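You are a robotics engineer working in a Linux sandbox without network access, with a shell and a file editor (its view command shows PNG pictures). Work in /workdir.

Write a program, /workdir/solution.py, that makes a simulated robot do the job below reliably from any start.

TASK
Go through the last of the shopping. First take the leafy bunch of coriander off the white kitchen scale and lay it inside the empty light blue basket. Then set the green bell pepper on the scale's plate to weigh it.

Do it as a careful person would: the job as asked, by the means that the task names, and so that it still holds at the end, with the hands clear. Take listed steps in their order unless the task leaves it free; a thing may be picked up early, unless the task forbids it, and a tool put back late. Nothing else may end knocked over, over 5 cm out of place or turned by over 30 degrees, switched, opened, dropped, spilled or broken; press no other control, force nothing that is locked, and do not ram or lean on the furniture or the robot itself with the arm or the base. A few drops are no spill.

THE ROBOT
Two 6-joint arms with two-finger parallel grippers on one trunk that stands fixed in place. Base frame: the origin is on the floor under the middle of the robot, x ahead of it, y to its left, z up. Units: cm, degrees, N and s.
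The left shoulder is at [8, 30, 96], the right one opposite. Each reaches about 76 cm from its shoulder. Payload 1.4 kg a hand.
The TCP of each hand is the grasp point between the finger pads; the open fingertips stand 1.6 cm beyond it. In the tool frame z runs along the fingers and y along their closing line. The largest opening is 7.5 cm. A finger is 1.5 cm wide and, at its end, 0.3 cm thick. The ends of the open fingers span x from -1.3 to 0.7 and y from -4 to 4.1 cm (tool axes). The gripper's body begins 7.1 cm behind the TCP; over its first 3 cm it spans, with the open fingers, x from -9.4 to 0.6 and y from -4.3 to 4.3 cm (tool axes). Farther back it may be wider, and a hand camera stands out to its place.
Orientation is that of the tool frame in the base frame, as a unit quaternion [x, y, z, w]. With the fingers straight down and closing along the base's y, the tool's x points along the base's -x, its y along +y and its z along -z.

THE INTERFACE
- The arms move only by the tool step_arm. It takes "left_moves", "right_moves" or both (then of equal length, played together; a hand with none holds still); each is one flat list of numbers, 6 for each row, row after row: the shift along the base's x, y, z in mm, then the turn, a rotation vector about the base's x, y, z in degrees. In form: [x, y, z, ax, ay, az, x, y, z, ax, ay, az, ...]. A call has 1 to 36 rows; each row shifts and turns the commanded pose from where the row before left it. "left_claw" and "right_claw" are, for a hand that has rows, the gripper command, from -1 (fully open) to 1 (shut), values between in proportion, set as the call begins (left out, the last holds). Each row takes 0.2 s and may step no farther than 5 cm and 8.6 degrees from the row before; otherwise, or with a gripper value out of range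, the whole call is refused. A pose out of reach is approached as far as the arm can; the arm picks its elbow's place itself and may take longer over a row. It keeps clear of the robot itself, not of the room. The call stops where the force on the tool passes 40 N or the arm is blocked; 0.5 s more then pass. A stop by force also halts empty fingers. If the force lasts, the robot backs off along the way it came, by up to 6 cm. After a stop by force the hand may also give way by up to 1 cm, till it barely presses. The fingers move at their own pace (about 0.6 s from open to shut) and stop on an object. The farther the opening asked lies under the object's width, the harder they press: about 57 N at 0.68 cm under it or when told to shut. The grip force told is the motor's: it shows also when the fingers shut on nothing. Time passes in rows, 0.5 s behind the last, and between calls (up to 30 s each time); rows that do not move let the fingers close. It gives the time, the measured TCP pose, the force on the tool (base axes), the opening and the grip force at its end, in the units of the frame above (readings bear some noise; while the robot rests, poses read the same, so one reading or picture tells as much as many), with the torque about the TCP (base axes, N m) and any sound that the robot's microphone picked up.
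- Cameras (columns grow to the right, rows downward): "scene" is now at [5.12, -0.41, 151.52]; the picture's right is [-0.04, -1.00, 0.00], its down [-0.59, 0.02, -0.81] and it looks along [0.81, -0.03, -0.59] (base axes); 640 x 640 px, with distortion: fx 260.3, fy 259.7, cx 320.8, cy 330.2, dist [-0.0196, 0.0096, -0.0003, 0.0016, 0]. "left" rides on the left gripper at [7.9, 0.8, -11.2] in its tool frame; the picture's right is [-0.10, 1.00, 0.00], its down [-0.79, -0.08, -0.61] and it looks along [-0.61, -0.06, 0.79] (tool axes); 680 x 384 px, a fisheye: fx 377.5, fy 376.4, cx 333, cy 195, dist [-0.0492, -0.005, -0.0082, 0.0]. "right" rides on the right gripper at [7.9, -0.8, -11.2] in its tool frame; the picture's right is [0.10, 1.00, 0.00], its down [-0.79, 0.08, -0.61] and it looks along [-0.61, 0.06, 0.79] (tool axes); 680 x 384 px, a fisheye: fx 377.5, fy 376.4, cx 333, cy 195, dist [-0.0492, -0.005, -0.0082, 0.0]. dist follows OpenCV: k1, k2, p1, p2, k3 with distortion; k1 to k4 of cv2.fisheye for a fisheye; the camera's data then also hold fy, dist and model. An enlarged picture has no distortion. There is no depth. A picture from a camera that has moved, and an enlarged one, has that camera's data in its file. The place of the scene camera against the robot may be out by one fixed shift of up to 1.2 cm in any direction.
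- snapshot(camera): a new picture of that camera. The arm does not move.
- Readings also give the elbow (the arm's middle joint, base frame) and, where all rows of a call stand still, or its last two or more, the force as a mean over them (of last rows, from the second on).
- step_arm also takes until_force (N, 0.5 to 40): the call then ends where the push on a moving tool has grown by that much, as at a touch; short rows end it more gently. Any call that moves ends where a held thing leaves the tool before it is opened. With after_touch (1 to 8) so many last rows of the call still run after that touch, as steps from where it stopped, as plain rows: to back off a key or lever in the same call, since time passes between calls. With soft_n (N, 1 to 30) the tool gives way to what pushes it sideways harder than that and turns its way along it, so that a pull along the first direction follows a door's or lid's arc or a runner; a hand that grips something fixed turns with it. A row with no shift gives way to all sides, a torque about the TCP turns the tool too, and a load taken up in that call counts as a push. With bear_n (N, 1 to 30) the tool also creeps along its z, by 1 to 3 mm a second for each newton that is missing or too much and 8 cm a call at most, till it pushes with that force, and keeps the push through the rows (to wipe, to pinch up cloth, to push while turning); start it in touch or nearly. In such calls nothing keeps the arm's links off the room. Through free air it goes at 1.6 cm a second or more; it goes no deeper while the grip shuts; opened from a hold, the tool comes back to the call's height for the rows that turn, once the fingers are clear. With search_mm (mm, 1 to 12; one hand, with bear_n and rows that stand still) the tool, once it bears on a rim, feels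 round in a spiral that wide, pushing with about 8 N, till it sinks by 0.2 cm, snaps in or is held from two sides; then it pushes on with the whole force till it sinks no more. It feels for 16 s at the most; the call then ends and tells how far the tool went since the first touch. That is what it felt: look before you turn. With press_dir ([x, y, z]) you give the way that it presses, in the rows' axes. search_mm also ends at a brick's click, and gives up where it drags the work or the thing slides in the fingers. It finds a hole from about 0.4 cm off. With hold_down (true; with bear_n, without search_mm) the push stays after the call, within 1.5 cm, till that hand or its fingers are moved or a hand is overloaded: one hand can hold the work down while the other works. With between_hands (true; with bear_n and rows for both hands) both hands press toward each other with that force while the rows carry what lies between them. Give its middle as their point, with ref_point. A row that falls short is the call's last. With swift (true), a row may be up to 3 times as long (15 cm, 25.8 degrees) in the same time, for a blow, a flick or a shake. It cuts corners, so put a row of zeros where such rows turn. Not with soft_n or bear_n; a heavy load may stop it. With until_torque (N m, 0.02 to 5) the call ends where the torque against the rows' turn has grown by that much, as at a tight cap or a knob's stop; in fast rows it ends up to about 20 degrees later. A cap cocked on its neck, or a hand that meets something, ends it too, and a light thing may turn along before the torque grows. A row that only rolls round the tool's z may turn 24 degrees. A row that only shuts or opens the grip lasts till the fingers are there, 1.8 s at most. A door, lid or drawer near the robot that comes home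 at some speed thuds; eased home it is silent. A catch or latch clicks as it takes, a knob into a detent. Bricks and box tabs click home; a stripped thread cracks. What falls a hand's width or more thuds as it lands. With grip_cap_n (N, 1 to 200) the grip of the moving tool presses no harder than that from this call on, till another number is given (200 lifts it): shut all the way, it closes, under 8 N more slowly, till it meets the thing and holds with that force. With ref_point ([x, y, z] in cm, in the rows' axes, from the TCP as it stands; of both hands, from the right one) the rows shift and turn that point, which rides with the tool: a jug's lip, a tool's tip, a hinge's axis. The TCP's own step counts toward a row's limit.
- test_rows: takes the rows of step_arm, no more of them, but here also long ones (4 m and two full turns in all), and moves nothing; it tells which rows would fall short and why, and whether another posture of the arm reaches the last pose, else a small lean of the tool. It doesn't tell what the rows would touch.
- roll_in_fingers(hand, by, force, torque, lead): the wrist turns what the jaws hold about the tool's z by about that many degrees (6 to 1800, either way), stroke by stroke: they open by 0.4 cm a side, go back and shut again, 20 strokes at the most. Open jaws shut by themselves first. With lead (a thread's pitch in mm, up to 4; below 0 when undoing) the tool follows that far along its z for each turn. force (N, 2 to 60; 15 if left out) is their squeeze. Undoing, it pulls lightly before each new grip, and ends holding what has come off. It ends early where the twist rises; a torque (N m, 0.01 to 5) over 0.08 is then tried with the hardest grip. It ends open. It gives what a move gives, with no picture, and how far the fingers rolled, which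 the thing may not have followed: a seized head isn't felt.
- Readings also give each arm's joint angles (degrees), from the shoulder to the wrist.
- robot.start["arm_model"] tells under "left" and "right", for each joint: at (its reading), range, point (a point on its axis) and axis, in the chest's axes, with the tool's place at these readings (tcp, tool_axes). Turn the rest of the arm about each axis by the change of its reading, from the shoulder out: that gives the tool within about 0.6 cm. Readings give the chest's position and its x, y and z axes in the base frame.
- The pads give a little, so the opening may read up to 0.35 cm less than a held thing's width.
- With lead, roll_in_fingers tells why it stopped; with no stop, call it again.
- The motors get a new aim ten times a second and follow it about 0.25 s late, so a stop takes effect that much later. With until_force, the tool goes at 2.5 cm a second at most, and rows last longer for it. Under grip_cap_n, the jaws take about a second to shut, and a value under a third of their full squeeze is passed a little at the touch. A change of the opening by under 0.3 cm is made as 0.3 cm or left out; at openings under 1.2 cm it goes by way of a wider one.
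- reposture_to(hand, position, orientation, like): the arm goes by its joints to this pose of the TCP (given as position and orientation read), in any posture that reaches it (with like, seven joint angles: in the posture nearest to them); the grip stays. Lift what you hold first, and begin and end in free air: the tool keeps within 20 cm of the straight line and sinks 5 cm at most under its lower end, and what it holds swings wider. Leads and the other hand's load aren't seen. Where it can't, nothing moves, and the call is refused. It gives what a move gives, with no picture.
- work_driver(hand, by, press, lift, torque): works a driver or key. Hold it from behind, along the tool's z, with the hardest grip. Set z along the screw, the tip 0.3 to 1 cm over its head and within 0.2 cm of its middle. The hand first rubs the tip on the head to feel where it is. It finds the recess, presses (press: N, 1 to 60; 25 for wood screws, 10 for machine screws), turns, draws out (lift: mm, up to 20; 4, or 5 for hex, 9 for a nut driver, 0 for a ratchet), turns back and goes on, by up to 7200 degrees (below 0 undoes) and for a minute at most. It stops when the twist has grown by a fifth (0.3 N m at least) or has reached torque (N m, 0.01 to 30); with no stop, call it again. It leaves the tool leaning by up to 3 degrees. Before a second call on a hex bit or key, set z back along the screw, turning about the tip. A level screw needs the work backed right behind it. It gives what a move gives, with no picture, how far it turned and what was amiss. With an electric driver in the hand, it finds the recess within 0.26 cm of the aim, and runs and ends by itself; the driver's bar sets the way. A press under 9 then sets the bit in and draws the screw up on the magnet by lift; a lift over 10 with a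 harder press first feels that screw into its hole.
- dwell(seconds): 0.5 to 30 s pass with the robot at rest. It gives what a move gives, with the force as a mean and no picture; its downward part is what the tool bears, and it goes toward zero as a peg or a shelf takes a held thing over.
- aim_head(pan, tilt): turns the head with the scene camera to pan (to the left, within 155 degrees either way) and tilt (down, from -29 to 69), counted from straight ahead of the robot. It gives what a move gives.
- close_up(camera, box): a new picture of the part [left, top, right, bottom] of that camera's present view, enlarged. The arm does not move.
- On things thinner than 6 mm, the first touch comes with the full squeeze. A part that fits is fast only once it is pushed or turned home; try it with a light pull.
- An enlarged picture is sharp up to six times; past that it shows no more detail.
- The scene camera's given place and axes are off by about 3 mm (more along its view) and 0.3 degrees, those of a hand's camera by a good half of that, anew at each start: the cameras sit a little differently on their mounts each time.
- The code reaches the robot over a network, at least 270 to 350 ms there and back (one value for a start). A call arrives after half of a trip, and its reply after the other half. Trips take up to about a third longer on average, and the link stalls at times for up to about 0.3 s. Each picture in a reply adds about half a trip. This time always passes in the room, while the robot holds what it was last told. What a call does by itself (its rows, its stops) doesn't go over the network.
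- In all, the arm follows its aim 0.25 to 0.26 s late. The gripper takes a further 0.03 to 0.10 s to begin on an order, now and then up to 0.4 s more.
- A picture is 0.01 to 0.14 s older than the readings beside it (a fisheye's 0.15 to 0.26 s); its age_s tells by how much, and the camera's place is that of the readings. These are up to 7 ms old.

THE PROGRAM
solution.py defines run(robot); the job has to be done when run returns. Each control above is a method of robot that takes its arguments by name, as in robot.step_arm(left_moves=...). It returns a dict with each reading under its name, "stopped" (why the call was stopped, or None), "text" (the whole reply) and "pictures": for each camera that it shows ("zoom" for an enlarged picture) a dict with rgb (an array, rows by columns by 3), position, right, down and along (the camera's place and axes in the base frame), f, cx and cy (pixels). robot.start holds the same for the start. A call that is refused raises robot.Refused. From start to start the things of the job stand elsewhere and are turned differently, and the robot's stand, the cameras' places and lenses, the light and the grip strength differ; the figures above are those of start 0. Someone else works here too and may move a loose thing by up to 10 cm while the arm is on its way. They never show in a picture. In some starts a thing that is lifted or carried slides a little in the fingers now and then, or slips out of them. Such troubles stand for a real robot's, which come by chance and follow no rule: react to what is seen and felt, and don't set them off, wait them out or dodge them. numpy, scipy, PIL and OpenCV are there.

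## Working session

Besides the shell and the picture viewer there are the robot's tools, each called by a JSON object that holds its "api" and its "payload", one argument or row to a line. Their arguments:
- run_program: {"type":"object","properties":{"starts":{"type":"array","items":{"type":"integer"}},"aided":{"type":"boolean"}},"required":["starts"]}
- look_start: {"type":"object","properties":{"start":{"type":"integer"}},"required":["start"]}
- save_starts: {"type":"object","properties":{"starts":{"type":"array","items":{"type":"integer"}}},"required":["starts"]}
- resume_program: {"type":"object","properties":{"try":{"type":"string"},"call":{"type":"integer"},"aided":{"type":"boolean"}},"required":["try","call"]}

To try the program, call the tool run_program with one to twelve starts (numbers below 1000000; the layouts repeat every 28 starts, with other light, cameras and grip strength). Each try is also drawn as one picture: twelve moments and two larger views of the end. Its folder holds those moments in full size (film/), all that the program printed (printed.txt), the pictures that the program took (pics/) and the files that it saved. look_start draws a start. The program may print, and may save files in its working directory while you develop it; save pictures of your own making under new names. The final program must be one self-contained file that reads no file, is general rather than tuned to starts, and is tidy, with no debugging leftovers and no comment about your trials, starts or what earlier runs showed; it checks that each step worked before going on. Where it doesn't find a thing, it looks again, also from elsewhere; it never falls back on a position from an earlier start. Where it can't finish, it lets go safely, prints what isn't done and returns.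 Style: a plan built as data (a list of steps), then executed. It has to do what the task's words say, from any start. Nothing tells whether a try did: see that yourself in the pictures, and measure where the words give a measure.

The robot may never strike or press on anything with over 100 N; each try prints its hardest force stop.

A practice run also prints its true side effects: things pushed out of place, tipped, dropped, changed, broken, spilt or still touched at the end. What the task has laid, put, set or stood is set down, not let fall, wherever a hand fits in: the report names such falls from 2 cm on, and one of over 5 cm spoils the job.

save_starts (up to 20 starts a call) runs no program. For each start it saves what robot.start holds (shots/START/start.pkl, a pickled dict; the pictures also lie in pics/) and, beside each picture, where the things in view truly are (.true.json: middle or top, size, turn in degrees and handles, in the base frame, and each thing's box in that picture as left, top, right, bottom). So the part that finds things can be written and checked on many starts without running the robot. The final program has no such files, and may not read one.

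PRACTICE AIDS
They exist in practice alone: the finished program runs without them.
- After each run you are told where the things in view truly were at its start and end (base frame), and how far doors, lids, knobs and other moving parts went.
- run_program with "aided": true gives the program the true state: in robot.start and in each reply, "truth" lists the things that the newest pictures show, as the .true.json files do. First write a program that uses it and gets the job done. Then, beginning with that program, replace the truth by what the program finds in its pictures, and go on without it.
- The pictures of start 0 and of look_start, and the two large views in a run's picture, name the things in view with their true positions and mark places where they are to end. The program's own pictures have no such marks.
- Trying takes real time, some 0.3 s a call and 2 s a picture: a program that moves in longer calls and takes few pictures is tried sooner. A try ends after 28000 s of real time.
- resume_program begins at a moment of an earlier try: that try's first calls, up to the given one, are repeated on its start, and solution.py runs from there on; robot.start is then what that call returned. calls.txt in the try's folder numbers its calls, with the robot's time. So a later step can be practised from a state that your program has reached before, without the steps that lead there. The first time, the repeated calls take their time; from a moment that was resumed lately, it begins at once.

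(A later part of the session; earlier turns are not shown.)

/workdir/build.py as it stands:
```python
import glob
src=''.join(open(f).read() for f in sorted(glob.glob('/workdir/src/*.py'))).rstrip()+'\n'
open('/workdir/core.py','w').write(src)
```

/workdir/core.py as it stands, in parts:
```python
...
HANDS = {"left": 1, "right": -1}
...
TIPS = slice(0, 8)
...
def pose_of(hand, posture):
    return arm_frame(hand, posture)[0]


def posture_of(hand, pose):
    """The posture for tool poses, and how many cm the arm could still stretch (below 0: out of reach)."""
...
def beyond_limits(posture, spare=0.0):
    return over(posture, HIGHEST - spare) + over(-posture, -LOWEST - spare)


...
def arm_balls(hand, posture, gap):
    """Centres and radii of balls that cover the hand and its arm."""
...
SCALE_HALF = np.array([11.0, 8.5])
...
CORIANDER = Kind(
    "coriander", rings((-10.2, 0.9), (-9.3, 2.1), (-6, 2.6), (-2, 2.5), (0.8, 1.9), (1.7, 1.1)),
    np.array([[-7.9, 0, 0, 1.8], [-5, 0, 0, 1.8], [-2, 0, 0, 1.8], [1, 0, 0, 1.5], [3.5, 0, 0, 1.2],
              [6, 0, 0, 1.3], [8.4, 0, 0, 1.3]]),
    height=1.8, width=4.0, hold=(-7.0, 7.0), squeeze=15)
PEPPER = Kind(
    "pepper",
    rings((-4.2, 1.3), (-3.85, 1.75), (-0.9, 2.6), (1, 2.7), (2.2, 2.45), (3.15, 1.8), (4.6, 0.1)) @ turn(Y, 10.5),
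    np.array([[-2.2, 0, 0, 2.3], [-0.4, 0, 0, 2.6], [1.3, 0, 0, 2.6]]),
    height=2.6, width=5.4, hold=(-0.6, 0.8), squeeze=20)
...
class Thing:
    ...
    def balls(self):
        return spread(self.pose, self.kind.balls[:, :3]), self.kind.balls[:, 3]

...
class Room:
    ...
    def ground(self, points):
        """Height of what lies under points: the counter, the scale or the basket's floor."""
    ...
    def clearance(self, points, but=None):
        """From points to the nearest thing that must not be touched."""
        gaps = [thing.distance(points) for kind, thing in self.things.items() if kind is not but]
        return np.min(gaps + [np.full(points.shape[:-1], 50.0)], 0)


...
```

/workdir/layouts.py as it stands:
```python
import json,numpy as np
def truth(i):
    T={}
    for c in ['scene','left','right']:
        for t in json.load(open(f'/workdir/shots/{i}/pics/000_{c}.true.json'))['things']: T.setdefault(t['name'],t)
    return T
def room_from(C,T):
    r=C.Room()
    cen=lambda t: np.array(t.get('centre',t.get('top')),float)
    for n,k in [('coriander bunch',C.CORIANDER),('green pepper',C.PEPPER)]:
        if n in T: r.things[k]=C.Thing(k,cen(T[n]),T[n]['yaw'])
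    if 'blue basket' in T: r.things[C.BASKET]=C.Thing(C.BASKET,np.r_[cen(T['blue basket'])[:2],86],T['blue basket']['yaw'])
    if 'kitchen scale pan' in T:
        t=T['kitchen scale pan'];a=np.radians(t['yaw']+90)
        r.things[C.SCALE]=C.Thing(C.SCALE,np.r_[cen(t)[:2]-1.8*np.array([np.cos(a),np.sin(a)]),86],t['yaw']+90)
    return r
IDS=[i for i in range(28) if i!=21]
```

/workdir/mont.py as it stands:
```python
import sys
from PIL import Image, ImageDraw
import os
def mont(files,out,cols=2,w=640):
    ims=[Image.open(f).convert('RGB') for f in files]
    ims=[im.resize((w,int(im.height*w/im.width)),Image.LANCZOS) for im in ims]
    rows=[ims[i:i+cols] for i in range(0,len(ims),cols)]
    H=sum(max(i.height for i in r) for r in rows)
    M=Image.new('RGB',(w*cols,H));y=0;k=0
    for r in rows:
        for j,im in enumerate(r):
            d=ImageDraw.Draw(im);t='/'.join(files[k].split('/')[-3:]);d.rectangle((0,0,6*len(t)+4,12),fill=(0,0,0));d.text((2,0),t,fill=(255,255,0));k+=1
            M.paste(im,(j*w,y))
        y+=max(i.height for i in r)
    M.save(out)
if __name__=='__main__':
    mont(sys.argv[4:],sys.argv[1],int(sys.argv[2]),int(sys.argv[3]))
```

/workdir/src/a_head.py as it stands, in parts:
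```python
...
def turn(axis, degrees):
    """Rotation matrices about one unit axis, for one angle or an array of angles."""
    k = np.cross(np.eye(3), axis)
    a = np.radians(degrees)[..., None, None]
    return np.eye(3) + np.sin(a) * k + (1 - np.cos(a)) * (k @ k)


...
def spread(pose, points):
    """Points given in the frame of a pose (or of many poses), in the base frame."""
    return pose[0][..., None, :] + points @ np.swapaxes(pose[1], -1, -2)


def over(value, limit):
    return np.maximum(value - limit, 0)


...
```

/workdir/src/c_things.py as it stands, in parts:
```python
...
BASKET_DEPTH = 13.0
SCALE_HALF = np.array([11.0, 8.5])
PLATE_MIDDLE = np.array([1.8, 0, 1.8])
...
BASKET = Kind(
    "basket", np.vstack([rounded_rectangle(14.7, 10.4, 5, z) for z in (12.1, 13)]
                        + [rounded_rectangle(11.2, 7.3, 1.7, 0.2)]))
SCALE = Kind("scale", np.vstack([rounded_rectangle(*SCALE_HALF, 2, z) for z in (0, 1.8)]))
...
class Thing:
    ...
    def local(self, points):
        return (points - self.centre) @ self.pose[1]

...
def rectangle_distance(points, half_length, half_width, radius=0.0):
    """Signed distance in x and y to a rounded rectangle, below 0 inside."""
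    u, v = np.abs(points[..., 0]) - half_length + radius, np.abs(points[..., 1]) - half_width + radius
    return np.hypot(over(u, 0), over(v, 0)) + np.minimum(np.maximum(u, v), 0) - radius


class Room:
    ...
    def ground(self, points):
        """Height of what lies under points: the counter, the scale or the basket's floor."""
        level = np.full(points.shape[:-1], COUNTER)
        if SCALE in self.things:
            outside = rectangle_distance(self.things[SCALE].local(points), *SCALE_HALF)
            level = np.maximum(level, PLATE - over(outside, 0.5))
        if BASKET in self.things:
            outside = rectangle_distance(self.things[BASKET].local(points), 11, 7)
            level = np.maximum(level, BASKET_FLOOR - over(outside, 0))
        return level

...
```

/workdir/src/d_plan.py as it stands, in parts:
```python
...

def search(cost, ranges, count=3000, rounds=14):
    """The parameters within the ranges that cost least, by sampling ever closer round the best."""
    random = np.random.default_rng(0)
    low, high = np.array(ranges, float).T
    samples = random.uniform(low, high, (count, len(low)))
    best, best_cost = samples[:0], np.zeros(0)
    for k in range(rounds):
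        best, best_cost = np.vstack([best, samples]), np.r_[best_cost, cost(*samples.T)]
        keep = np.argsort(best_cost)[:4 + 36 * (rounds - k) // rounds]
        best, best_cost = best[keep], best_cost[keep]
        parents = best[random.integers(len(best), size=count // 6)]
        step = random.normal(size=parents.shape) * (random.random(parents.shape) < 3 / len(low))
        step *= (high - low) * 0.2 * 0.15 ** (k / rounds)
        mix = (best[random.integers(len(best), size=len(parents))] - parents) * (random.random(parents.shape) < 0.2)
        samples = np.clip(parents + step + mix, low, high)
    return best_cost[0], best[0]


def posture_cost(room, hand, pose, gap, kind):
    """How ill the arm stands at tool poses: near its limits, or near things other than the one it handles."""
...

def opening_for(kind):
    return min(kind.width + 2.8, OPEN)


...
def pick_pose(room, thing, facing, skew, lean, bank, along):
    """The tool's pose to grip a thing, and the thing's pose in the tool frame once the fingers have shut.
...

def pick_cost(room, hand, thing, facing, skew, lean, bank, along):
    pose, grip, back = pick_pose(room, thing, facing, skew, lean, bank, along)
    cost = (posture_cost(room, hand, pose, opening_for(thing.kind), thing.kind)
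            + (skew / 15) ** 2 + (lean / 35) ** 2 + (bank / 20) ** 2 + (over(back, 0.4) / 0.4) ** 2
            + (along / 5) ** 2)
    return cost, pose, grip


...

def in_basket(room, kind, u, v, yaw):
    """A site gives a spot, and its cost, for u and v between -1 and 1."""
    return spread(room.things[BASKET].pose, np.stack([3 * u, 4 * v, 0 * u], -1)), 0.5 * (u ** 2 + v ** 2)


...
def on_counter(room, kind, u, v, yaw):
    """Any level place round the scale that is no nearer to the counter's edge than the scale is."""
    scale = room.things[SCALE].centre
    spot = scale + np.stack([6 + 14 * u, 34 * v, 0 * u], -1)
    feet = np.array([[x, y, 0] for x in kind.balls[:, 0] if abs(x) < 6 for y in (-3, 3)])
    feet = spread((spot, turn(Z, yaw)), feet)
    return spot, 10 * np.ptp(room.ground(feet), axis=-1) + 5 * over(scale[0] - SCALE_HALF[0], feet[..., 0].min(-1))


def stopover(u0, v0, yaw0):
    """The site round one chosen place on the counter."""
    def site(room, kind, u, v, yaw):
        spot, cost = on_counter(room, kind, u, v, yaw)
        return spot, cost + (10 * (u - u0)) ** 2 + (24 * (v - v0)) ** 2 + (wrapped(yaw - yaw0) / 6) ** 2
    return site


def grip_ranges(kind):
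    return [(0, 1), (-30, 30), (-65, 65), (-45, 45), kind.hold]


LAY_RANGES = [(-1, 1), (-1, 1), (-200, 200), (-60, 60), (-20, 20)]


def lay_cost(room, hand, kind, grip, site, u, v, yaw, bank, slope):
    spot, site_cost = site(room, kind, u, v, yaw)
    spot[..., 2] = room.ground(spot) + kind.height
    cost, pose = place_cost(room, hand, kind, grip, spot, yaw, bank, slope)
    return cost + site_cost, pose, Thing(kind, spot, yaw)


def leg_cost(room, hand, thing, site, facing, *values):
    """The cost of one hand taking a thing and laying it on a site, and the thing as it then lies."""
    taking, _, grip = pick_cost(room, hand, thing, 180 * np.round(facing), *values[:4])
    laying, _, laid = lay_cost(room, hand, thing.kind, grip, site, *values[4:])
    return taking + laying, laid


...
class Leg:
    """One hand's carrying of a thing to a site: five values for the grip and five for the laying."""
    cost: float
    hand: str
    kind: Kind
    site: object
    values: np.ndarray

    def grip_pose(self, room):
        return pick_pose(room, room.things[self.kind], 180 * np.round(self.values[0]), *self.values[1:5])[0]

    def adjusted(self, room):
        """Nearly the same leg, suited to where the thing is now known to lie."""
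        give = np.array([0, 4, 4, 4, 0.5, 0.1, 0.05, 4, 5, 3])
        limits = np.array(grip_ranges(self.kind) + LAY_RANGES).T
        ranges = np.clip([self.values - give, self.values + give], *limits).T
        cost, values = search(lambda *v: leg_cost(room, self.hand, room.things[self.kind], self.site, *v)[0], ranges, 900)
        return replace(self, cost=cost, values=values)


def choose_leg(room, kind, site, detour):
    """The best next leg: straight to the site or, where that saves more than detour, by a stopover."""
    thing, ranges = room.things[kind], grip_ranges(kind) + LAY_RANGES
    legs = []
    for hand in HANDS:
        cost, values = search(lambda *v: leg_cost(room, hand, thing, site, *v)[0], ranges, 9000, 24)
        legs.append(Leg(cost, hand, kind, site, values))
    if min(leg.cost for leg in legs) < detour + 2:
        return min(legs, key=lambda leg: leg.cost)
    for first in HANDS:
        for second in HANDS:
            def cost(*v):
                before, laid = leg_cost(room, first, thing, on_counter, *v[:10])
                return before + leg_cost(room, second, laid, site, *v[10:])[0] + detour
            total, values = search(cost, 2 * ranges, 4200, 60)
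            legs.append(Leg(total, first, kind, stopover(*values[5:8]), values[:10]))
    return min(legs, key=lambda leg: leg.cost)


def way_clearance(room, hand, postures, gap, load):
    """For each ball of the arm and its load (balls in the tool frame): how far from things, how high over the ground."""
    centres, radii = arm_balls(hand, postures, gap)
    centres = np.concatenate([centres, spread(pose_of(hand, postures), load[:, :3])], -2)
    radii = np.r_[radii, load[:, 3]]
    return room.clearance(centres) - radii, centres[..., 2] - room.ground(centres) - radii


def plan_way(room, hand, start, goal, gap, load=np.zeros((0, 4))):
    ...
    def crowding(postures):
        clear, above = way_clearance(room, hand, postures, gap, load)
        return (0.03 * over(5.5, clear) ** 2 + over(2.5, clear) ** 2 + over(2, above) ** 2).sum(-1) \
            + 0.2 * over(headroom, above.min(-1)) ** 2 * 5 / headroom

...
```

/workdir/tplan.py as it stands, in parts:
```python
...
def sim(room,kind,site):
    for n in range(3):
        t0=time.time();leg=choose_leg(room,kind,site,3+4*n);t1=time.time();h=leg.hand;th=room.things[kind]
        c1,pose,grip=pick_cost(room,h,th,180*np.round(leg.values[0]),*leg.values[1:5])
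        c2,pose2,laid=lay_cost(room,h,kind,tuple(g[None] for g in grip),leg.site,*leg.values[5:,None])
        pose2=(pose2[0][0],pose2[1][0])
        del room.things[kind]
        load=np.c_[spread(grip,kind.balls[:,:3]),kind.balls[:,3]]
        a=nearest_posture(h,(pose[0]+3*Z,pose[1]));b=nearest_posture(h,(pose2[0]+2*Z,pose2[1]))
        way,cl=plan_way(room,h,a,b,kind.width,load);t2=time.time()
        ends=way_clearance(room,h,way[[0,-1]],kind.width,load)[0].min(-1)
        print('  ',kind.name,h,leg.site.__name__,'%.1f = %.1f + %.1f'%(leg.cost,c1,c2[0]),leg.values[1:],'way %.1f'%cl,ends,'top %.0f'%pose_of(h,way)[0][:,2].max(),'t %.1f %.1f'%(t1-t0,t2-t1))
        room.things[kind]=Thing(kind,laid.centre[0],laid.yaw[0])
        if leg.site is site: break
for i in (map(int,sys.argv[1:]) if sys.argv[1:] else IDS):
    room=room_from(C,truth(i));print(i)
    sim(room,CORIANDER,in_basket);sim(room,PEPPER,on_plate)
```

```bash
cd /workdir; python3 - <<'E'
p='src/d_plan.py';s=open(p).read()
i=s.index("def choose_leg");j=s.index("def way_clearance")
s=s[:i]+'''def last_grips(room, thing, site):
    """The two grips that suit a site best, wherever the thing is taken: (laying cost, hand, facing, lean, along)."""
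    options = []
    for hand in HANDS:
        for facing in (0, 180):
            def cost(lean, along, *values):
                grip = pick_pose(room, thing, facing, 0, lean, 0, along)[1]
                return lay_cost(room, hand, thing.kind, grip, site, *values)[0] + grip_cost(0, lean, 0, along)
            total, (lean, along, *_) = search(cost, [(-45, 45), thing.kind.hold] + LAY_RANGES, 3000, 18)
            options.append((total, (total - grip_cost(0, lean, 0, along), hand, facing, lean, along)))
    return [grip for _, grip in sorted(options)[:2]]


def choose_leg(room, kind, site, detour):
    """The best next leg: straight to the site or, where that saves more than detour, by a stopover."""
    thing, ranges = room.things[kind], grip_ranges(kind) + LAY_RANGES
    legs = []
    for hand in HANDS:
        for facing in (0, 180):
            cost, values = search(lambda *v: leg_cost(room, hand, thing, site, facing, *v)[0], ranges, 3000, 20)
            legs.append(Leg(cost, hand, kind, site, facing, values))
    if min(leg.cost for leg in legs) > detour + 2:
        for laying, second, turned, lean, along in last_grips(room, thing, site):
            for hand in HANDS:
                def cost(facing, *values):
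                    first, laid = leg_cost(room, hand, thing, on_counter, 180 * np.round(facing), *values)
                    return first + pick_cost(room, second, laid, turned, 0, lean, 0, along)[0] + laying + detour
                total, (facing, *values) = search(cost, [(0, 1)] + ranges, 4200, 24)
                legs.append(Leg(total, hand, kind, stopover(*values[4:7]), 180 * round(facing), np.array(values)))
    return min(legs, key=lambda leg: leg.cost)


'''+s[j:]
s=s.replace("return [(0, 1), (-30, 30), (-65, 65), (-45, 45), kind.hold]","return [(-30, 30), (-65, 65), (-45, 45), kind.hold]")
s=s.replace("pick_cost(room, hand, thing, 180 * np.round(facing), *values[:4])","pick_cost(room, hand, thing, facing, *values[:4])")
s=s.replace('''    cost = (posture_cost(room, hand, pose, opening_for(thing.kind), thing.kind)
            + (skew / 15) ** 2 + (lean / 35) ** 2 + (bank / 20) ** 2 + (over(back, 0.4) / 0.4) ** 2
            + (along / 5) ** 2)
''','''    cost = (posture_cost(room, hand, pose, opening_for(thing.kind), thing.kind)
            + grip_cost(skew, lean, bank, along) + (over(back, 0.4) / 0.4) ** 2)
''')
s=s.replace("def pick_cost(",'''def grip_cost(skew, lean, bank, along):
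    return (skew / 15) ** 2 + (lean / 35) ** 2 + (bank / 20) ** 2 + (along / 5) ** 2


def pick_cost(''')
s=s.replace('''five values for the grip and five for the laying."""''','''four values for the grip and five for the laying."""''')
s=s.replace("    site: object\n","    site: object\n    facing: float\n")
s=s.replace("180 * np.round(self.values[0]), *self.values[1:5])[0]","self.facing, *self.values[:4])[0]")
s=s.replace("give = np.array([0, 4, 4,","give = np.array([4, 4,")
s=s.replace('''        cost, values = search(lambda *v: leg_cost(room, self.hand, room.things[self.kind], self.site, *v)[0], ranges, 900)
''','''        thing = room.things[self.kind]
        cost, values = search(lambda *v: leg_cost(room, self.hand, thing, self.site, self.facing, *v)[0], ranges, 900)
''')
s=s.replace('''    feet = np.array([[x, y, 0] for x in kind.balls[:, 0] if abs(x) < 6 for y in (-3, 3)])
    feet = spread((spot, turn(Z, yaw)), feet)
    return spot, 10 * np.ptp(room.ground(feet), axis=-1) + 5 * over(scale[0] - SCALE_HALF[0], feet[..., 0].min(-1))
''','''    pose = spot, turn(Z, yaw)
    feet = spread(pose, np.array([[x, y, 0] for x in kind.balls[:, 0] if abs(x) < 6 for y in (-3, 3)]))
    clear = room.clearance(spread(pose, kind.balls[:, :3] + [0, 0, 3]), but=kind).min(-1)
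    return spot, (10 * np.ptp(room.ground(feet), axis=-1) + 5 * over(scale[0] - SCALE_HALF[0], feet[..., 0].min(-1))
                  + (over(8, clear) / 2) ** 2)
''')
s=s.replace("(0.03 * over(5.5, clear) ** 2 + over(2.5, clear) ** 2 + over(2, above) ** 2)","(0.02 * over(5.5, clear) ** 4 + 10 * over(2, clear) ** 2 + over(2, above) ** 2)")
open(p,'w').write(s)
p='tplan.py';s=open(p).read()
s=s.replace("180*np.round(leg.values[0]),*leg.values[1:5]","leg.facing,*leg.values[:4]").replace("leg.values[5:,None]","leg.values[4:,None]").replace("leg.values[1:]","leg.values")
s=s.replace(";sim(room,PEPPER,on_plate)","").replace("print(i)","print(i,end='')")
s=s.replace("'way %.1f'%cl,ends","'way %.1f rim %.1f'%(cl,cw[pose_of(h,way)[0][:,2]>97].min(initial=9)),ends").replace("        ends=","        cw=way_clearance(room,h,way,kind.width,load)[0].min(-1)\n        ends=").replace("kind.name,h","h")
open(p,'w').write(s)
E
python3 build.py
(OMP_NUM_THREADS=1 python3 tplan.py 0 1 2 3 4 5 6 7 8 9 10 11 12 13 > /tmp/a.txt 2>&1 & OMP_NUM_THREADS=1 python3 tplan.py 14 15 16 17 18 19 20 22 23 24 25 26 27 > /tmp/b.txt 2>&1; wait); cat /tmp/a.txt /tmp/b.txt
```

```text
0   right in_basket 4.7 = 3.7 + 1.0 [  8.4   0.5  12.2   1.    0.1  -0.5 -90.2   0.3  -2. ] way 1.5 rim 1.9 [8.5 1.5] top 106 t 2.6 0.7
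1   right in_basket 7.8 = 5.7 + 2.1 [-12.2 -48.1 -15.4  -5.7  -0.3  -0.  110.5 -23.1  -1.7] way 1.4 rim 2.4 [5.8 1.4] top 107 t 10.6 0.7
2   left in_basket 19.6 = 4.3 + 15.3 [ -9.   15.5 -16.2  -7.    1.    1.   20.3 -35.5  -4. ] way -1.9 rim -1.8 [ 6.6 -0.8] top 108 t 10.0 0.9
3   right in_basket 1.0 = 0.1 + 0.9 [  -3.4   -7.1   -2.    -0.7   -0.     0.1 -190.7   -5.4   -0.3] way 1.7 rim 2.1 [8.3 1.7] top 105 t 2.6 0.7
4   right in_basket 2.2 = 1.1 + 1.1 [  4.4   3.2   7.    0.5  -0.1  -0.3  67.9 -16.8  -0.7] way 1.4 rim 1.9 [7.5 1.4] top 109 t 2.7 0.8
5   right in_basket 5.2 = 3.8 + 1.4 [  -8.3  -38.4  -12.5   -5.8   -0.1    0.1 -106.5   -4.2   -1.3] way 1.6 rim 2.1 [2.7 1.6] top 107 t 10.8 0.8
6   right in_basket 7.5 = 5.6 + 1.9 [-11.5 -48.  -14.8  -5.7   0.3   0.  147.   -8.2  -1.9] way 1.4 rim 1.8 [5.9 1.4] top 106 t 10.5 0.7
7   right in_basket 2.2 = 1.2 + 1.1 [  -1.3  -20.8   -4.9   -2.9   -0.1    0.2 -175.4    1.    -2.2] way 1.4 rim 1.8 [8.5 1.4] top 106 t 2.6 0.7
8   left site 6.7 = 0.9 + 0.3 [  2.3 -21.2   4.7  -1.2  -0.8  -0.4   7.  -20.6   1. ] way 2.7 rim 9.0 [9.2 2.7] top 96 t 9.6 0.9
   right in_basket 1.8 = 0.9 + 0.9 [-0.2 -6.9 -3.9  0.6  0.   0.  83.   4.7  0. ] way 1.1 rim 1.9 [1.1 1.6] top 107 t 2.7 0.8
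9   right in_basket 16.4 = 7.9 + 8.4 [ -20.2  -43.9  -10.     6.     0.     0.2 -181.2   -5.7  -11.7] way 1.1 rim 1.5 [1.1 1.8] top 105 t 10.1 0.7
10   left in_basket 2.9 = 0.2 + 2.7 [   1.1    4.8   -3.5   -0.2   -0.    -0.6 -146.7   27.9    0.4] way 1.7 rim 1.8 [9.  1.7] top 106 t 2.5 0.7
11   left site 4.9 = 0.8 + 0.1 [  1.5 -21.3   4.3  -1.3  -0.8  -0.4   4.9 -16.5  -0.5] way 3.5 rim 9.0 [4.2 3.5] top 96 t 10.0 0.5
   right in_basket 1.0 = 0.0 + 1.0 [  0.   -3.2  -1.6   0.2  -0.    0.2 -86.4   7.9   0.4] way 1.6 rim 2.2 [2.3 1.6] top 106 t 2.4 0.6
12   left in_basket 28.2 = 3.9 + 24.3 [  8.9 -46.9   6.7  -3.2   0.   -0.7 -28.9 -29.4  -0.4] way -1.1 rim 1.3 [ 8.1 -0.5] top 106 t 10.0 0.8
13   right in_basket 20.7 = 18.1 + 2.6 [ -16.   -53.4  -31.5   -6.5    0.2    0.1 -174.2  -37.3    0.3] way 1.3 rim 1.7 [3.9 1.3] top 110 t 9.7 0.7
14   right in_basket 1.3 = 0.3 + 1.0 [  0.7 -12.5  -3.1  -1.3  -0.1   0.2  95.2   4.1  -1.7] way 1.5 rim 2.9 [8.9 1.5] top 106 t 2.6 0.8
15   right in_basket 2.7 = 1.3 + 1.4 [   3.4   11.1    5.6   -0.4    0.    -0.5 -112.7    7.1   -2.1] way 1.7 rim 1.7 [8.6 1.7] top 106 t 2.7 0.6
16   right in_basket 2.2 = 1.2 + 1.0 [12.6  0.8  5.7  0.7 -0.1  0.3 -6.6  2.5 -1.4] way 1.4 rim 1.7 [9.1 1.4] top 107 t 2.5 0.8
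17   left in_basket 8.4 = 4.1 + 4.3 [ -6.9 -47.5   0.3  -5.2  -0.3  -0.1 131.8 -15.1   7.8] way 1.5 rim 2.4 [7.3 1.5] top 107 t 10.1 0.7
18   left site 4.0 = 0.0 + 0.0 [  -2.3    1.2   -0.9   -0.6   -0.9   -0.5 -142.4    5.5    0.1] way 5.7 rim 9.0 [8.5 5.7] top 95 t 9.9 0.7
   right in_basket 1.0 = 0.0 + 0.9 [-0.8 -3.1  2.2 -0.6 -0.  -0.2 81.4  9.9 -0.1] way 1.7 rim 1.8 [4.7 1.7] top 105 t 2.7 0.8
19   left site 13.0 = 4.9 + 1.1 [-11.1 -37.4 -16.3  -6.   -0.9  -0.5 146.2   2.7   3.8] way 3.5 rim 9.0 [6.3 3.5] top 95 t 10.4 0.7
   right in_basket 1.7 = 0.3 + 1.4 [ -5.9   6.7  -1.7   0.1   0.    0.  -90.6   1.9  -1.7] way 1.6 rim 1.9 [4.7 1.6] top 106 t 2.5 0.7
20   left in_basket 16.9 = 3.4 + 13.6 [   8.7   19.4   -8.1   -7.    -0.6    1.  -101.6    9.3   -0.7] way -2.0 rim -2.0 [10.8 -0.8] top 104 t 10.4 1.5
22   left site 14.1 = 2.7 + 2.3 [   5.3    5.2   -9.7   -1.3   -0.9   -0.5 -111.6    4.6    2.5] way 3.2 rim 9.0 [9.5 3.2] top 95 t 10.1 0.8
   right in_basket 6.0 = 3.3 + 2.6 [  0.1 -45.6  -3.5  -5.3  -0.3   0.2 200.   14.7   5.1] way 1.4 rim 2.0 [1.7 1.4] top 109 t 2.7 0.7
23   right in_basket 4.6 = 3.1 + 1.6 [  -6.9  -41.    -4.4   -5.    -0.3    0.  -200.     3.5   -1. ] way 1.4 rim 1.7 [1.9 1.4] top 106 t 2.6 0.7
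24   left site 5.9 = 0.0 + 0.0 [-0.2 -2.   2.   0.2 -0.8 -0.7 28.8 -9.1  0.1] way 2.1 rim 9.0 [8.8 2.1] top 96 t 10.7 0.7
   right in_basket 3.1 = 1.8 + 1.4 [ -2.6 -30.4   1.6   4.9  -0.1  -0.1   4.9   2.3  -1.6] way 1.5 rim 2.1 [1.9 1.5] top 109 t 2.8 0.8
25   left in_basket 13.7 = 6.2 + 7.4 [ -9.  -48.3  -8.4  -7.   -0.3   0.1 164.4   5.4  12.5] way 1.4 rim 2.4 [5.7 1.4] top 106 t 9.7 0.7
26   right in_basket 4.4 = 3.3 + 1.1 [16.1  4.1  8.7  0.5  0.1 -0.2 94.6 -2.5 -1.4] way 1.4 rim 1.8 [8.7 1.4] top 108 t 2.5 0.7
27   left site 4.2 = 0.1 + 0.1 [  0.3  -7.6   2.1  -0.5  -0.8  -0.4   6.9 -10.8  -0.5] way 2.7 rim 9.0 [8.8 2.7] top 96 t 10.0 0.6
   right in_basket 1.1 = 0.2 + 0.9 [ -0.5  -4.9  -3.    0.3  -0.   -0.4 -89.4  16.7   0.2] way 1.6 rim 2.2 [1.9 1.6] top 106 t 2.3 0.6
```

```bash
cd /workdir; python3 - <<'E'
p='src/d_plan.py';s=open(p).read()
i=s.index("def search(");j=s.index("def opening_for")
s=s[:i]+'''def search(cost, ranges, count=3000, step=0.12):
    """The least cost within the ranges and its values: random tries, of which ever fewer are improved on."""
    random = np.random.default_rng(0)
    low, high = np.array(ranges, float).T
    best = random.uniform(low, high, (count, len(low)))
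    best_cost = cost(*best.T)
    for chains in (48, 24, 12, 6, 3, 1):
        keep = np.argsort(best_cost)[:chains]
        best, best_cost = best[keep], best_cost[keep]
        for _ in range(5):
            shape = (chains, count // 7 // chains + 1, len(low))
            moves = random.normal(size=shape) * (random.random(shape) < 3.5 / len(low))
            moves *= (high - low) * step * np.exp(0.7 * random.normal(size=shape[:2] + (1,)))
            moves[:, 0] = 0
            tries = np.clip(best[:, None] + moves, low, high)
            costs = cost(*tries.reshape(-1, len(low)).T).reshape(shape[:2])
            best, best_cost = tries[np.arange(chains), costs.argmin(1)], costs.min(1)
        step *= 0.65
    return best_cost[0], best[0]


def posture_cost(room, hand, pose, gap, kind):
    """How ill the arm stands at tool poses: near its limits, or near things other than the one it handles."""
    posture, slack = posture_of(hand, pose)
    cost = ((beyond_limits(posture) ** 2).sum(-1) + (over(np.abs(posture[..., 5]), 103) / 8) ** 2
            + (over(posture[..., 3], 80) / 6) ** 2 + (posture[..., 4] / 50) ** 2
            + (over(1.5, slack) / 1.2) ** 2 + 60 * over(0.3, slack))
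    centres, radii = arm_balls(hand, posture, gap)
    clear = (room.clearance(centres, but=kind) - radii).min(-1)
    above = (centres[..., 2] - room.ground(centres) - radii)[..., TIPS.stop:].min(-1)
    nearest = np.minimum(clear, above + 0.5)
    return cost + over(2.8, nearest) ** 2 + 20 * over(1, nearest) + (over(5, clear) / 3) ** 2


'''+s[j:]
i=s.index("def in_basket");j=s.index("def grip_ranges")
s=s[:i]+'''def in_basket(room, kind, u, v, w):
    """A site gives a spot, a yaw and their cost for u, v and w between -1 and 1."""
    basket = room.things[BASKET]
    spot, yaw = np.stack([3 * u, 4 * v, 0 * u], -1), 180 * (w > 0) + 70 * (np.abs(w) - 0.5)
    outside = rectangle_distance(spread((spot, turn(Z, yaw)), kind.balls[:, :3]), *BASKET_HALF) + kind.balls[:, 3]
    return spread(basket.pose, spot), basket.yaw + yaw, 0.5 * (u ** 2 + v ** 2) + 15 * over(outside, 0).max(-1)


def on_plate(room, kind, u, v, w):
    spot = spread(room.things[SCALE].pose, PLATE_MIDDLE + np.stack([2 * u, 2 * v, 0 * u], -1))
    return spot, 200 * w, 4 * (u ** 2 + v ** 2)


def on_counter(room, kind, u, v, w):
    """Any level, free place round the scale that is no nearer to the counter's edge than the scale is."""
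    scale = room.things[SCALE].centre
    spot = scale + np.stack([6 + 14 * u, 34 * v, 0 * u], -1)
    pose = spot, turn(Z, 200 * w)
    feet = spread(pose, np.array([[x, y, 0] for x in kind.balls[:, 0] if abs(x) < 6 for y in (-3, 3)]))
    clear = room.clearance(spread(pose, kind.balls[:, :3] + [0, 0, 3]), but=kind).min(-1)
    return spot, 200 * w, (10 * np.ptp(room.ground(feet), axis=-1) + (over(7, clear) / 2) ** 2
                           + 5 * over(scale[0] - SCALE_HALF[0], feet[..., 0].min(-1)))


def stopover(u0, v0, w0):
    """The site round one chosen place on the counter."""
    def site(room, kind, u, v, w):
        spot, yaw, cost = on_counter(room, kind, u, v, w)
        return spot, yaw, cost + (10 * (u - u0)) ** 2 + (24 * (v - v0)) ** 2 + (33 * (w - w0)) ** 2
    return site


'''+s[j:]
s=s.replace("[(-1, 1), (-1, 1), (-200, 200), (-60, 60), (-20, 20)]","[(-1, 1), (-1, 1), (-1, 1), (-60, 60), (-20, 20)]")
s=s.replace("site, u, v, yaw, bank, slope):\n    spot, site_cost = site(room, kind, u, v, yaw)","site, u, v, w, bank, slope):\n    spot, yaw, site_cost = site(room, kind, u, v, w)")
s=s.replace("0.1, 0.05, 4, 5, 3]","0.1, 0.05, 0.02, 5, 3]").replace("ranges, 3000, 20)","ranges)").replace("LAY_RANGES, 3000, 18)","LAY_RANGES)").replace("ranges, 4200, 24)","ranges, 5000)")
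s=s.replace("ranges, 900)","ranges, 700, 0.3)")
open(p,'w').write(s)
p='src/c_things.py';s=open(p).read()
s=s.replace("SCALE_HALF =","BASKET_HALF = np.array([10.8, 6.9])\nSCALE_HALF =",1).replace("local(points), 11, 7)","local(points), *BASKET_HALF)")
open(p,'w').write(s)
E
python3 build.py
(OMP_NUM_THREADS=1 python3 tplan.py 0 1 2 3 4 5 6 7 8 9 10 11 12 13 > /tmp/a.txt 2>&1 & OMP_NUM_THREADS=1 python3 tplan.py 14 15 16 17 18 19 20 22 23 24 25 26 27 > /tmp/b.txt 2>&1; wait); cat /tmp/a.txt /tmp/b.txt
```

```text
0   right in_basket 5.7 = 3.9 + 1.9 [ 8.6  0.8 11.9  0.7  0.1 -0.5  0.5  0.6 -0.6] way 1.5 rim 1.9 [8.6 1.5] top 106 t 12.4 0.6
1   right in_basket 9.7 = 6.8 + 2.9 [-13.6 -41.9 -20.5  -6.   -0.1  -0.2  -0.7 -31.9  -1.7] way 1.5 rim 2.6 [5.7 1.5] top 107 t 14.2 0.8
2   left in_basket 40.0 = 3.2 + 36.8 [  8.5 -38.2   7.   -3.3   0.2  -0.6   0.7  17.9  -5.2] way -0.9 rim 1.5 [ 7.4 -0.5] top 106 t 13.7 0.8
3   right in_basket 2.0 = 0.1 + 1.9 [-0.  -7.1 -2.9 -0.5  0.  -0.4  0.5  9.7 -0.6] way 1.6 rim 2.1 [8.8 1.6] top 105 t 3.2 0.8
4   right in_basket 3.2 = 1.2 + 2.0 [  4.2   1.4   7.5   0.6  -0.1  -0.4  -0.5 -20.   -1.3] way 1.5 rim 1.9 [7.6 1.5] top 109 t 3.5 0.7
5   right in_basket 6.5 = 3.9 + 2.6 [ -9.  -37.3 -13.6  -5.9   0.    0.1  -0.4  -6.4  -1.7] way 1.8 rim 2.2 [2.9 1.8] top 106 t 13.5 0.7
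6   right in_basket 8.6 = 5.9 + 2.8 [-12.6 -49.3 -12.9  -5.7   0.3   0.    0.8 -19.2  -1. ] way 1.3 rim 1.5 [5.5 1.3] top 108 t 13.0 0.7
7   right in_basket 4.1 = 1.7 + 2.4 [ 5.2 -4.7 -8.4  2.1 -0.1  0.  -0.5 -7.4 -4. ] way 1.5 rim 1.9 [9.  1.5] top 106 t 3.3 0.8
8   left site 9.5 = 1.4 + 1.0 [  4.1 -27.6   4.4   2.7  -0.8  -0.4   0.2 -19.1  -0.1] way 2.1 rim 9.0 [8.6 2.1] top 95 t 14.3 0.6
   right in_basket 3.0 = 1.0 + 2.0 [-0.7 -9.3 -3.5  1.4  0.  -0.1 -0.5  0.2 -0.8] way 1.4 rim 1.8 [1.4 1.6] top 108 t 3.5 0.7
9   left in_basket 18.3 = 6.2 + 12.0 [ -7.9 -49.  -14.9  -6.1  -0.    0.1  -0.2   1.   14.3] way 1.3 rim 2.2 [6.5 1.3] top 106 t 13.8 0.7
10   left in_basket 4.1 = 0.2 + 3.9 [-0.   7.1  2.9 -0.2  0.  -0.6  0.5 21.   0.5] way 1.8 rim 1.8 [8.8 1.8] top 106 t 3.4 0.7
11   left site 6.6 = 0.8 + 0.4 [  1.2 -20.6   3.7  -2.3  -0.8  -0.4   0.1 -16.    0.3] way 3.4 rim 9.0 [4.2 3.4] top 95 t 13.3 0.8
   right in_basket 2.3 = 0.4 + 1.9 [-0.1 -4.7 -1.2  0.9 -0.  -0.3  0.5 10.5 -0.3] way 1.6 rim 1.8 [2.7 1.6] top 107 t 3.2 0.7
12   left in_basket 41.0 = 4.5 + 36.5 [  8.1 -51.7   7.5  -2.9  -0.2  -0.4  -0.3 -28.2   5.9] way -1.0 rim 1.5 [ 7.5 -0.5] top 105 t 13.0 0.7
13   left site 19.1 = 3.1 + 6.3 [ -8.2 -17.  -15.3  -6.6  -0.9  -0.    1.    0.3   1.7] way 2.4 rim 9.0 [6.8 2.4] top 95 t 13.6 0.7
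   right in_basket 5.8 = 3.5 + 2.4 [  2.9 -45.1   5.4  -6.1   0.3  -0.    0.8  -0.2   4.3] way 1.5 rim 2.0 [2.9 1.5] top 109 t 2.9 0.7
14   right in_basket 2.4 = 0.4 + 1.9 [ 8.  -3.4  2.1  1.  -0.  -0.2  0.5  3.3 -0.9] way 1.7 rim 2.2 [8.9 1.7] top 106 t 3.4 0.7
15   right in_basket 3.5 = 1.5 + 2.0 [ 5.2  1.9  8.2  0.7  0.1 -0.4  0.5  3.3 -1.3] way 1.5 rim 1.8 [8.6 1.5] top 106 t 3.5 0.8
16   right in_basket 3.2 = 1.2 + 2.0 [11.9  0.2  5.   0.4  0.   0.5 -0.5  9.4 -1. ] way 1.7 rim 1.8 [9.1 1.7] top 106 t 3.1 0.7
17   left in_basket 13.2 = 6.4 + 6.8 [ 14.2 -51.2  -7.7   6.4  -0.2  -0.7   0.5  32.4  -5.5] way 1.4 rim 1.8 [7.8 1.4] top 108 t 14.5 0.7
18   left site 5.1 = 0.0 + 0.0 [ 0.  -3.4  1.4 -0.1 -0.8 -0.5  0.1 -9.5 -0.2] way 3.5 rim 9.0 [8.8 5.3] top 96 t 13.7 0.8
   right in_basket 1.9 = 0.1 + 1.9 [ 0.  -3.1 -4.1  0.2 -0.   0.4  0.5 -9.1 -0.6] way 1.7 rim 2.0 [4.9 1.7] top 108 t 3.5 0.8
19   left site 17.2 = 4.5 + 3.6 [-14.  -34.3 -14.2  -5.8  -0.9  -0.5   0.7   8.6   4.9] way 4.2 rim 9.0 [5.8 4.2] top 95 t 13.7 0.7
   right in_basket 3.2 = 0.8 + 2.4 [-5.5  6.1 -3.1  0.   0.  -0.5  0.5 18.3 -2.7] way 1.7 rim 1.9 [4.8 1.7] top 106 t 3.1 0.7
20   left in_basket 15.5 = 5.1 + 10.4 [ 13.  -52.    0.2   5.4   0.2   0.2  -0.2  -2.1 -10.8] way 1.3 rim 2.3 [7.6 1.3] top 110 t 13.1 0.6
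22   left site 15.6 = 2.6 + 1.9 [  9.6 -34.2   6.1  -2.3  -0.9  -0.5  -0.6  17.3   2.2] way 3.2 rim 9.0 [9.1 3.7] top 95 t 13.9 0.7
   right in_basket 8.2 = 3.7 + 4.5 [ -0.7 -43.4  -0.8  -5.   -0.4   0.1  -0.2   9.5   7.3] way 1.4 rim 2.0 [1.7 1.4] top 109 t 3.4 0.7
23   right in_basket 5.4 = 3.2 + 2.2 [ -6.1 -36.5  -9.2  -5.9   0.    0.1  -0.4  -1.9  -0.6] way 1.7 rim 1.8 [2.6 1.7] top 107 t 13.8 0.8
24   left site 7.0 = 0.0 + 0.0 [ 0.   1.8 -1.6 -0.8 -0.9 -0.6 -0.7  5.1  0. ] way 4.0 rim 9.0 [8.8 4. ] top 94 t 12.8 0.9
   right in_basket 4.1 = 1.9 + 2.3 [ -0.6 -31.9  -0.   -5.1  -0.2  -0.2  -0.6  -8.    3.9] way 1.4 rim 2.0 [3.5 1.4] top 109 t 3.9 0.8
25   left in_basket 13.2 = 5.1 + 8.1 [  1.5 -52.   -3.7   6.7  -0.   -0.   -0.3 -12.8  -8.4] way 1.5 rim 2.6 [6.3 1.5] top 109 t 13.2 0.6
26   right in_basket 5.4 = 3.2 + 2.3 [ 14.8   4.3   8.2   0.7  -0.1  -0.2  -0.5 -13.3  -2.3] way 1.5 rim 1.9 [8.7 1.5] top 106 t 11.9 0.7
27   left site 6.3 = 0.1 + 0.4 [  0.4  -6.7   2.6  -0.4  -0.8  -0.4   0.  -12.5  -0.3] way 2.9 rim 9.0 [8.9 2.9] top 96 t 13.3 0.8
   right in_basket 2.7 = 0.8 + 1.8 [ 0.1 -2.8 -0.8  0.2 -0.  -0.4  0.5 14.1 -1. ] way 1.6 rim 2.2 [1.8 1.6] top 106 t 3.7 0.7
```

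```bash
cd /workdir; cat > t2.py <<'E'
import core as C, time, sys
from core import *
from layouts import *
np.set_printoptions(precision=1,suppress=True,linewidth=220)
for i in [2,12,9,20,25,17,13]:
    room=room_from(C,truth(i));th=room.things[CORIANDER];b=room.things[BASKET];print(i,'basket',b.centre,b.yaw,'scale',room.things[SCALE].centre,'pepper',room.things[PEPPER].centre)
    ranges=grip_ranges(CORIANDER)+LAY_RANGES
    for g in last_grips(room,th,in_basket):
        laying,second,turned,lean,along=g
        print('  ',second,np.array([laying,turned,lean,along]))
        def c2(u,v,w):
            spot,yaw,c=on_counter(room,CORIANDER,u,v,w);spot[:,2]=room.ground(spot)+1.8
            return c+pick_cost(room,second,Thing(CORIANDER,spot,yaw),turned,0,lean,0,along)[0]
        print('      best pick2',*search(c2,[(-1,1)]*3))
        for hand in HANDS:
            def cost(facing,*values,parts=False):
                first,laid=leg_cost(room,hand,th,on_counter,180*np.round(facing),*values)
                s=pick_cost(room,second,laid,turned,0,lean,0,along)[0]
                return (first,s,laid.centre,laid.yaw) if parts else first+s
            t,x=search(cost,[(0,1)]+ranges,5000);print('      ',hand,'%.1f'%t,x,*cost(*x[:,None],parts=True))
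E
python3 t2.py; python3 mont.py view/a.png 3 520 shots/{2,12,9,20,25,17}/pics/000_scene.png
```

```text
2 basket [ 60.7 -13.2  86. ] 111.0 scale [58.  18.1 86. ] pepper [62.8 44.7 88.6]
   right [ 3.9  0.  -2.6 -1.3]
      best pick2 63.247203615718014 [-0.8 -1.   0.1]
       left 96.7 [  0.3  16.  -49.4   5.2  -7.   -0.9  -1.    0.  -16.4   0.3] [41.4] [55.3] [[ 51.9 -15.9  87.8]] [7.8]
       right 124.5 [  0.8 -29.6 -56.2  -8.2   6.1  -1.   -1.   -0.4  29.8  -4.5] [42.9] [81.5] [[ 50.  -15.9  87.8]] [-84.9]
   right [  3.9 180.   -2.1   0.6]
      best pick2 65.5552575751726 [-0.9 -1.  -0.8]
       left 108.8 [  0.6 -30.  -49.   -7.7   4.6  -0.9  -1.   -0.9  20.7  -1.1] [51.4] [57.4] [[ 51.  -15.8  87.8]] [-170.2]
       right 109.7 [  0.5 -30.  -56.1  -8.    6.3  -0.9  -1.   -0.9  -8.2  -2. ] [52.5] [57.2] [[ 51.  -15.9  87.8]] [-170.3]
12 basket [ 62.1 -10.9  86. ] -19.0 scale [58. 21. 86.] pepper [62.1 52.5 88.6]
   right [  2.4 180.  -42.1  -5.5]
      best pick2 18.178131058241924 [-0.2 -1.   0.9]
       left 39.2 [ 0.6  6.4  1.5 -9.3 -2.7 -1.  -0.5 -0.5 23.2  7.7] [11.3] [27.9] [[50.   4.1 87.8]] [-99.4]
       right 60.7 [  0.8 -27.  -59.6 -11.1   6.6  -1.   -0.5  -0.6  30.9  -2.7] [26.] [34.7] [[50.   4.2 87.8]] [-120.2]
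   right [  2.6   0.  -42.9   5.4]
      best pick2 16.7094592437678 [-0.2 -1.  -0. ]
       left 46.2 [  0.   -9.   -0.   11.   -0.4  -1.   -0.4   0.3 -43.2  -4.5] [13.2] [33.] [[50.7  5.9 87.8]] [69.4]
       right 155.9 [  1.  -25.7 -54.5 -22.7   5.3  -1.   -1.   -0.4  26.5   2.3] [88.1] [67.8] [[ 50.  -12.2  88. ]] [-77.3]
9 basket [ 57.1 -13.3  86. ] -179.0 scale [53.  16.5 86. ] pepper [65.7 40.6 88.6]
   right [  2.3 180.  -24.7  -4.5]
      best pick2 12.988920551280268 [-1.  -0.5 -0.7]
       left 15.8 [ 1.  -0.7  1.8 -2.1 -4.1 -1.  -0.5 -0.7  9.4  5.8] [9.3] [6.5] [[45.4 -0.  87.8]] [-136.5]
       right 21.8 [  0.9 -10.3 -54.2  -7.7   4.3  -1.   -0.5  -0.7  30.9  -4.7] [14.7] [7.1] [[45.6  0.1 87.8]] [-137.8]
   right [  2.2   0.  -29.2   4.6]
      best pick2 10.224721962774005 [-0.2 -0.9 -0. ]
       left 22.1 [  0.4  -1.4  -8.9   5.4   3.1  -0.8  -0.5   0.2 -19.9  -1.7] [3.5] [18.6] [[47.8  1.1 87.8]] [36.5]
       right 103.6 [  0.9 -15.5 -38.2 -20.1   5.4  -0.3  -1.    0.5 -34.1 -10.5] [65.] [38.7] [[ 55.  -16.7  88.2]] [100.6]
20 basket [ 57.6 -11.3  86. ] -11.0 scale [58.  18.4 86. ] pepper [66.8 52.3 88.6]
   right [  2.3 180.  -25.6  -4.6]
      best pick2 25.82140776543451 [-0.6 -0.9  0.9]
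       left 79.3 [  0.3 -28.3  23.5  10.6   6.2  -1.   -0.9  -0.8   9.    3.1] [51.4] [27.9] [[ 50.4 -13.4  88.2]] [-153.2]
       right 89.4 [  0.8 -28.5 -57.5  -9.6   5.7  -0.8  -1.   -0.5   9.3  -0.8] [42.4] [47.1] [[ 52.2 -15.6  88.2]] [-107.4]
   right [  2.2   0.  -28.7   4.7]
      best pick2 16.15176906119195 [-0.5 -0.9 -0. ]
       left 83.8 [  0.9   7.9  20.   -8.2  -7.   -1.   -0.5   0.1 -14.   -0.1] [24.6] [59.2] [[50.   1.4 87.8]] [24.]
       right 124.8 [  0.6 -29.9 -58.1  -9.4   6.3  -1.   -1.   -0.4  29.6  -1.6] [41.8] [83.] [[ 50.4 -15.1  88.2]] [-87.8]
25 basket [ 58.1 -10.3  86. ] 6.0 scale [53.  13.2 86. ] pepper [65.3 30.1 88.6]
   right [  2.3 180.  -31.5  -5.3]
      best pick2 16.44728464143041 [-0.1 -0.7 -0.8]
       left 26.7 [ 0.5  0.  -3.5 -2.7 -4.5 -0.8 -0.3 -0.7  5.   0.6] [22.6] [4.1] [[47.4  4.1 89.5]] [-139.7]
       right 41.6 [  0.8 -19.6 -54.7 -14.3  -4.7  -0.8  -0.3  -0.7  -0.9  -2.3] [37.7] [3.9] [[47.4  4.4 89.6]] [-139.6]
   right [  2.2   0.  -36.    5.4]
      best pick2 10.842724645027392 [-0.1 -0.7  0.1]
       left 26.4 [  0.2   1.  -12.3   5.9   2.2  -0.7  -0.2   0.2 -24.4  -0.4] [22.5] [3.8] [[49.2  5.1 89.6]] [38.9]
       right 82.9 [  0.9 -29.7 -51.7   5.9   1.2  -1.   -1.   -0.4  41.4   1. ] [23.1] [59.8] [[ 45.  -20.8  87.8]] [-83.8]
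17 basket [59.5 -5.2 86. ] 112.0 scale [53.  24.5 86. ] pepper [55.1 46.8 88.6]
   right [  4.9 180.    4.4  -0.7]
      best pick2 15.958981950285434 [-1.  -1.   0.5]
       left 18.1 [  0.7  -0.1  -9.8  -3.4  -3.3  -1.   -1.    0.5 -29.9   4.8] [4.3] [13.8] [[45.  -9.5 87.8]] [91.9]
       right 78.0 [  0.8 -25.3 -58.6 -10.2   5.2  -1.   -0.9  -0.4  26.3  -4. ] [24.9] [53.1] [[45.  -4.6 87.8]] [-70.4]
   right [  4.7   0.  -12.5   1.7]
      best pick2 35.47390345075755 [-1.  -1.  -0.4]
       left 37.9 [  0.3   0.1 -11.    4.3   2.8  -1.   -1.   -0.4  25.4  -4.6] [7.] [30.9] [[45.  -9.5 87.8]] [-79.9]
       right 49.1 [  0.9 -25.4 -58.2  -8.6   5.8  -1.   -1.   -0.4  20.8  -5.1] [18.1] [30.9] [[45.  -9.5 87.8]] [-79.9]
13 basket [ 64.  -14.3  86. ] -11.0 scale [58.   9.2 86. ] pepper [70.1 39.7 88.6]
   right [  2.4 180.  -45.   -6. ]
      best pick2 10.245487049284126 [-0.9 -0.1 -0.8]
       left 13.6 [  0.9  -8.2 -17.  -15.3  -6.6  -0.9  -0.    1.    0.3   1.7] [9.4] [4.2] [[51.1  7.6 89.6]] [195.6]
       right 20.7 [  0.9 -27.4 -54.6  -7.5  -0.7  -0.9  -0.    1.    6.4  -2.6] [16.5] [4.2] [[51.3  7.7 89.6]] [200.]
   right [  2.8   0.  -45.    6. ]
      best pick2 13.664605506838825 [-0.8 -0.1  0.3]
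       left 22.2 [  0.   10.7 -39.9   4.9   0.7  -0.8  -0.1   0.1 -25.1  10.9] [17.7] [4.5] [[52.5  6.1 89.6]] [17.2]
       right 86.5 [  0.5  20.9 -10.3 -31.2   7.   -1.   -1.   -0.4   7.7   0.6] [43.2] [43.4] [[ 50.  -24.8  87.8]] [-76.4]
```

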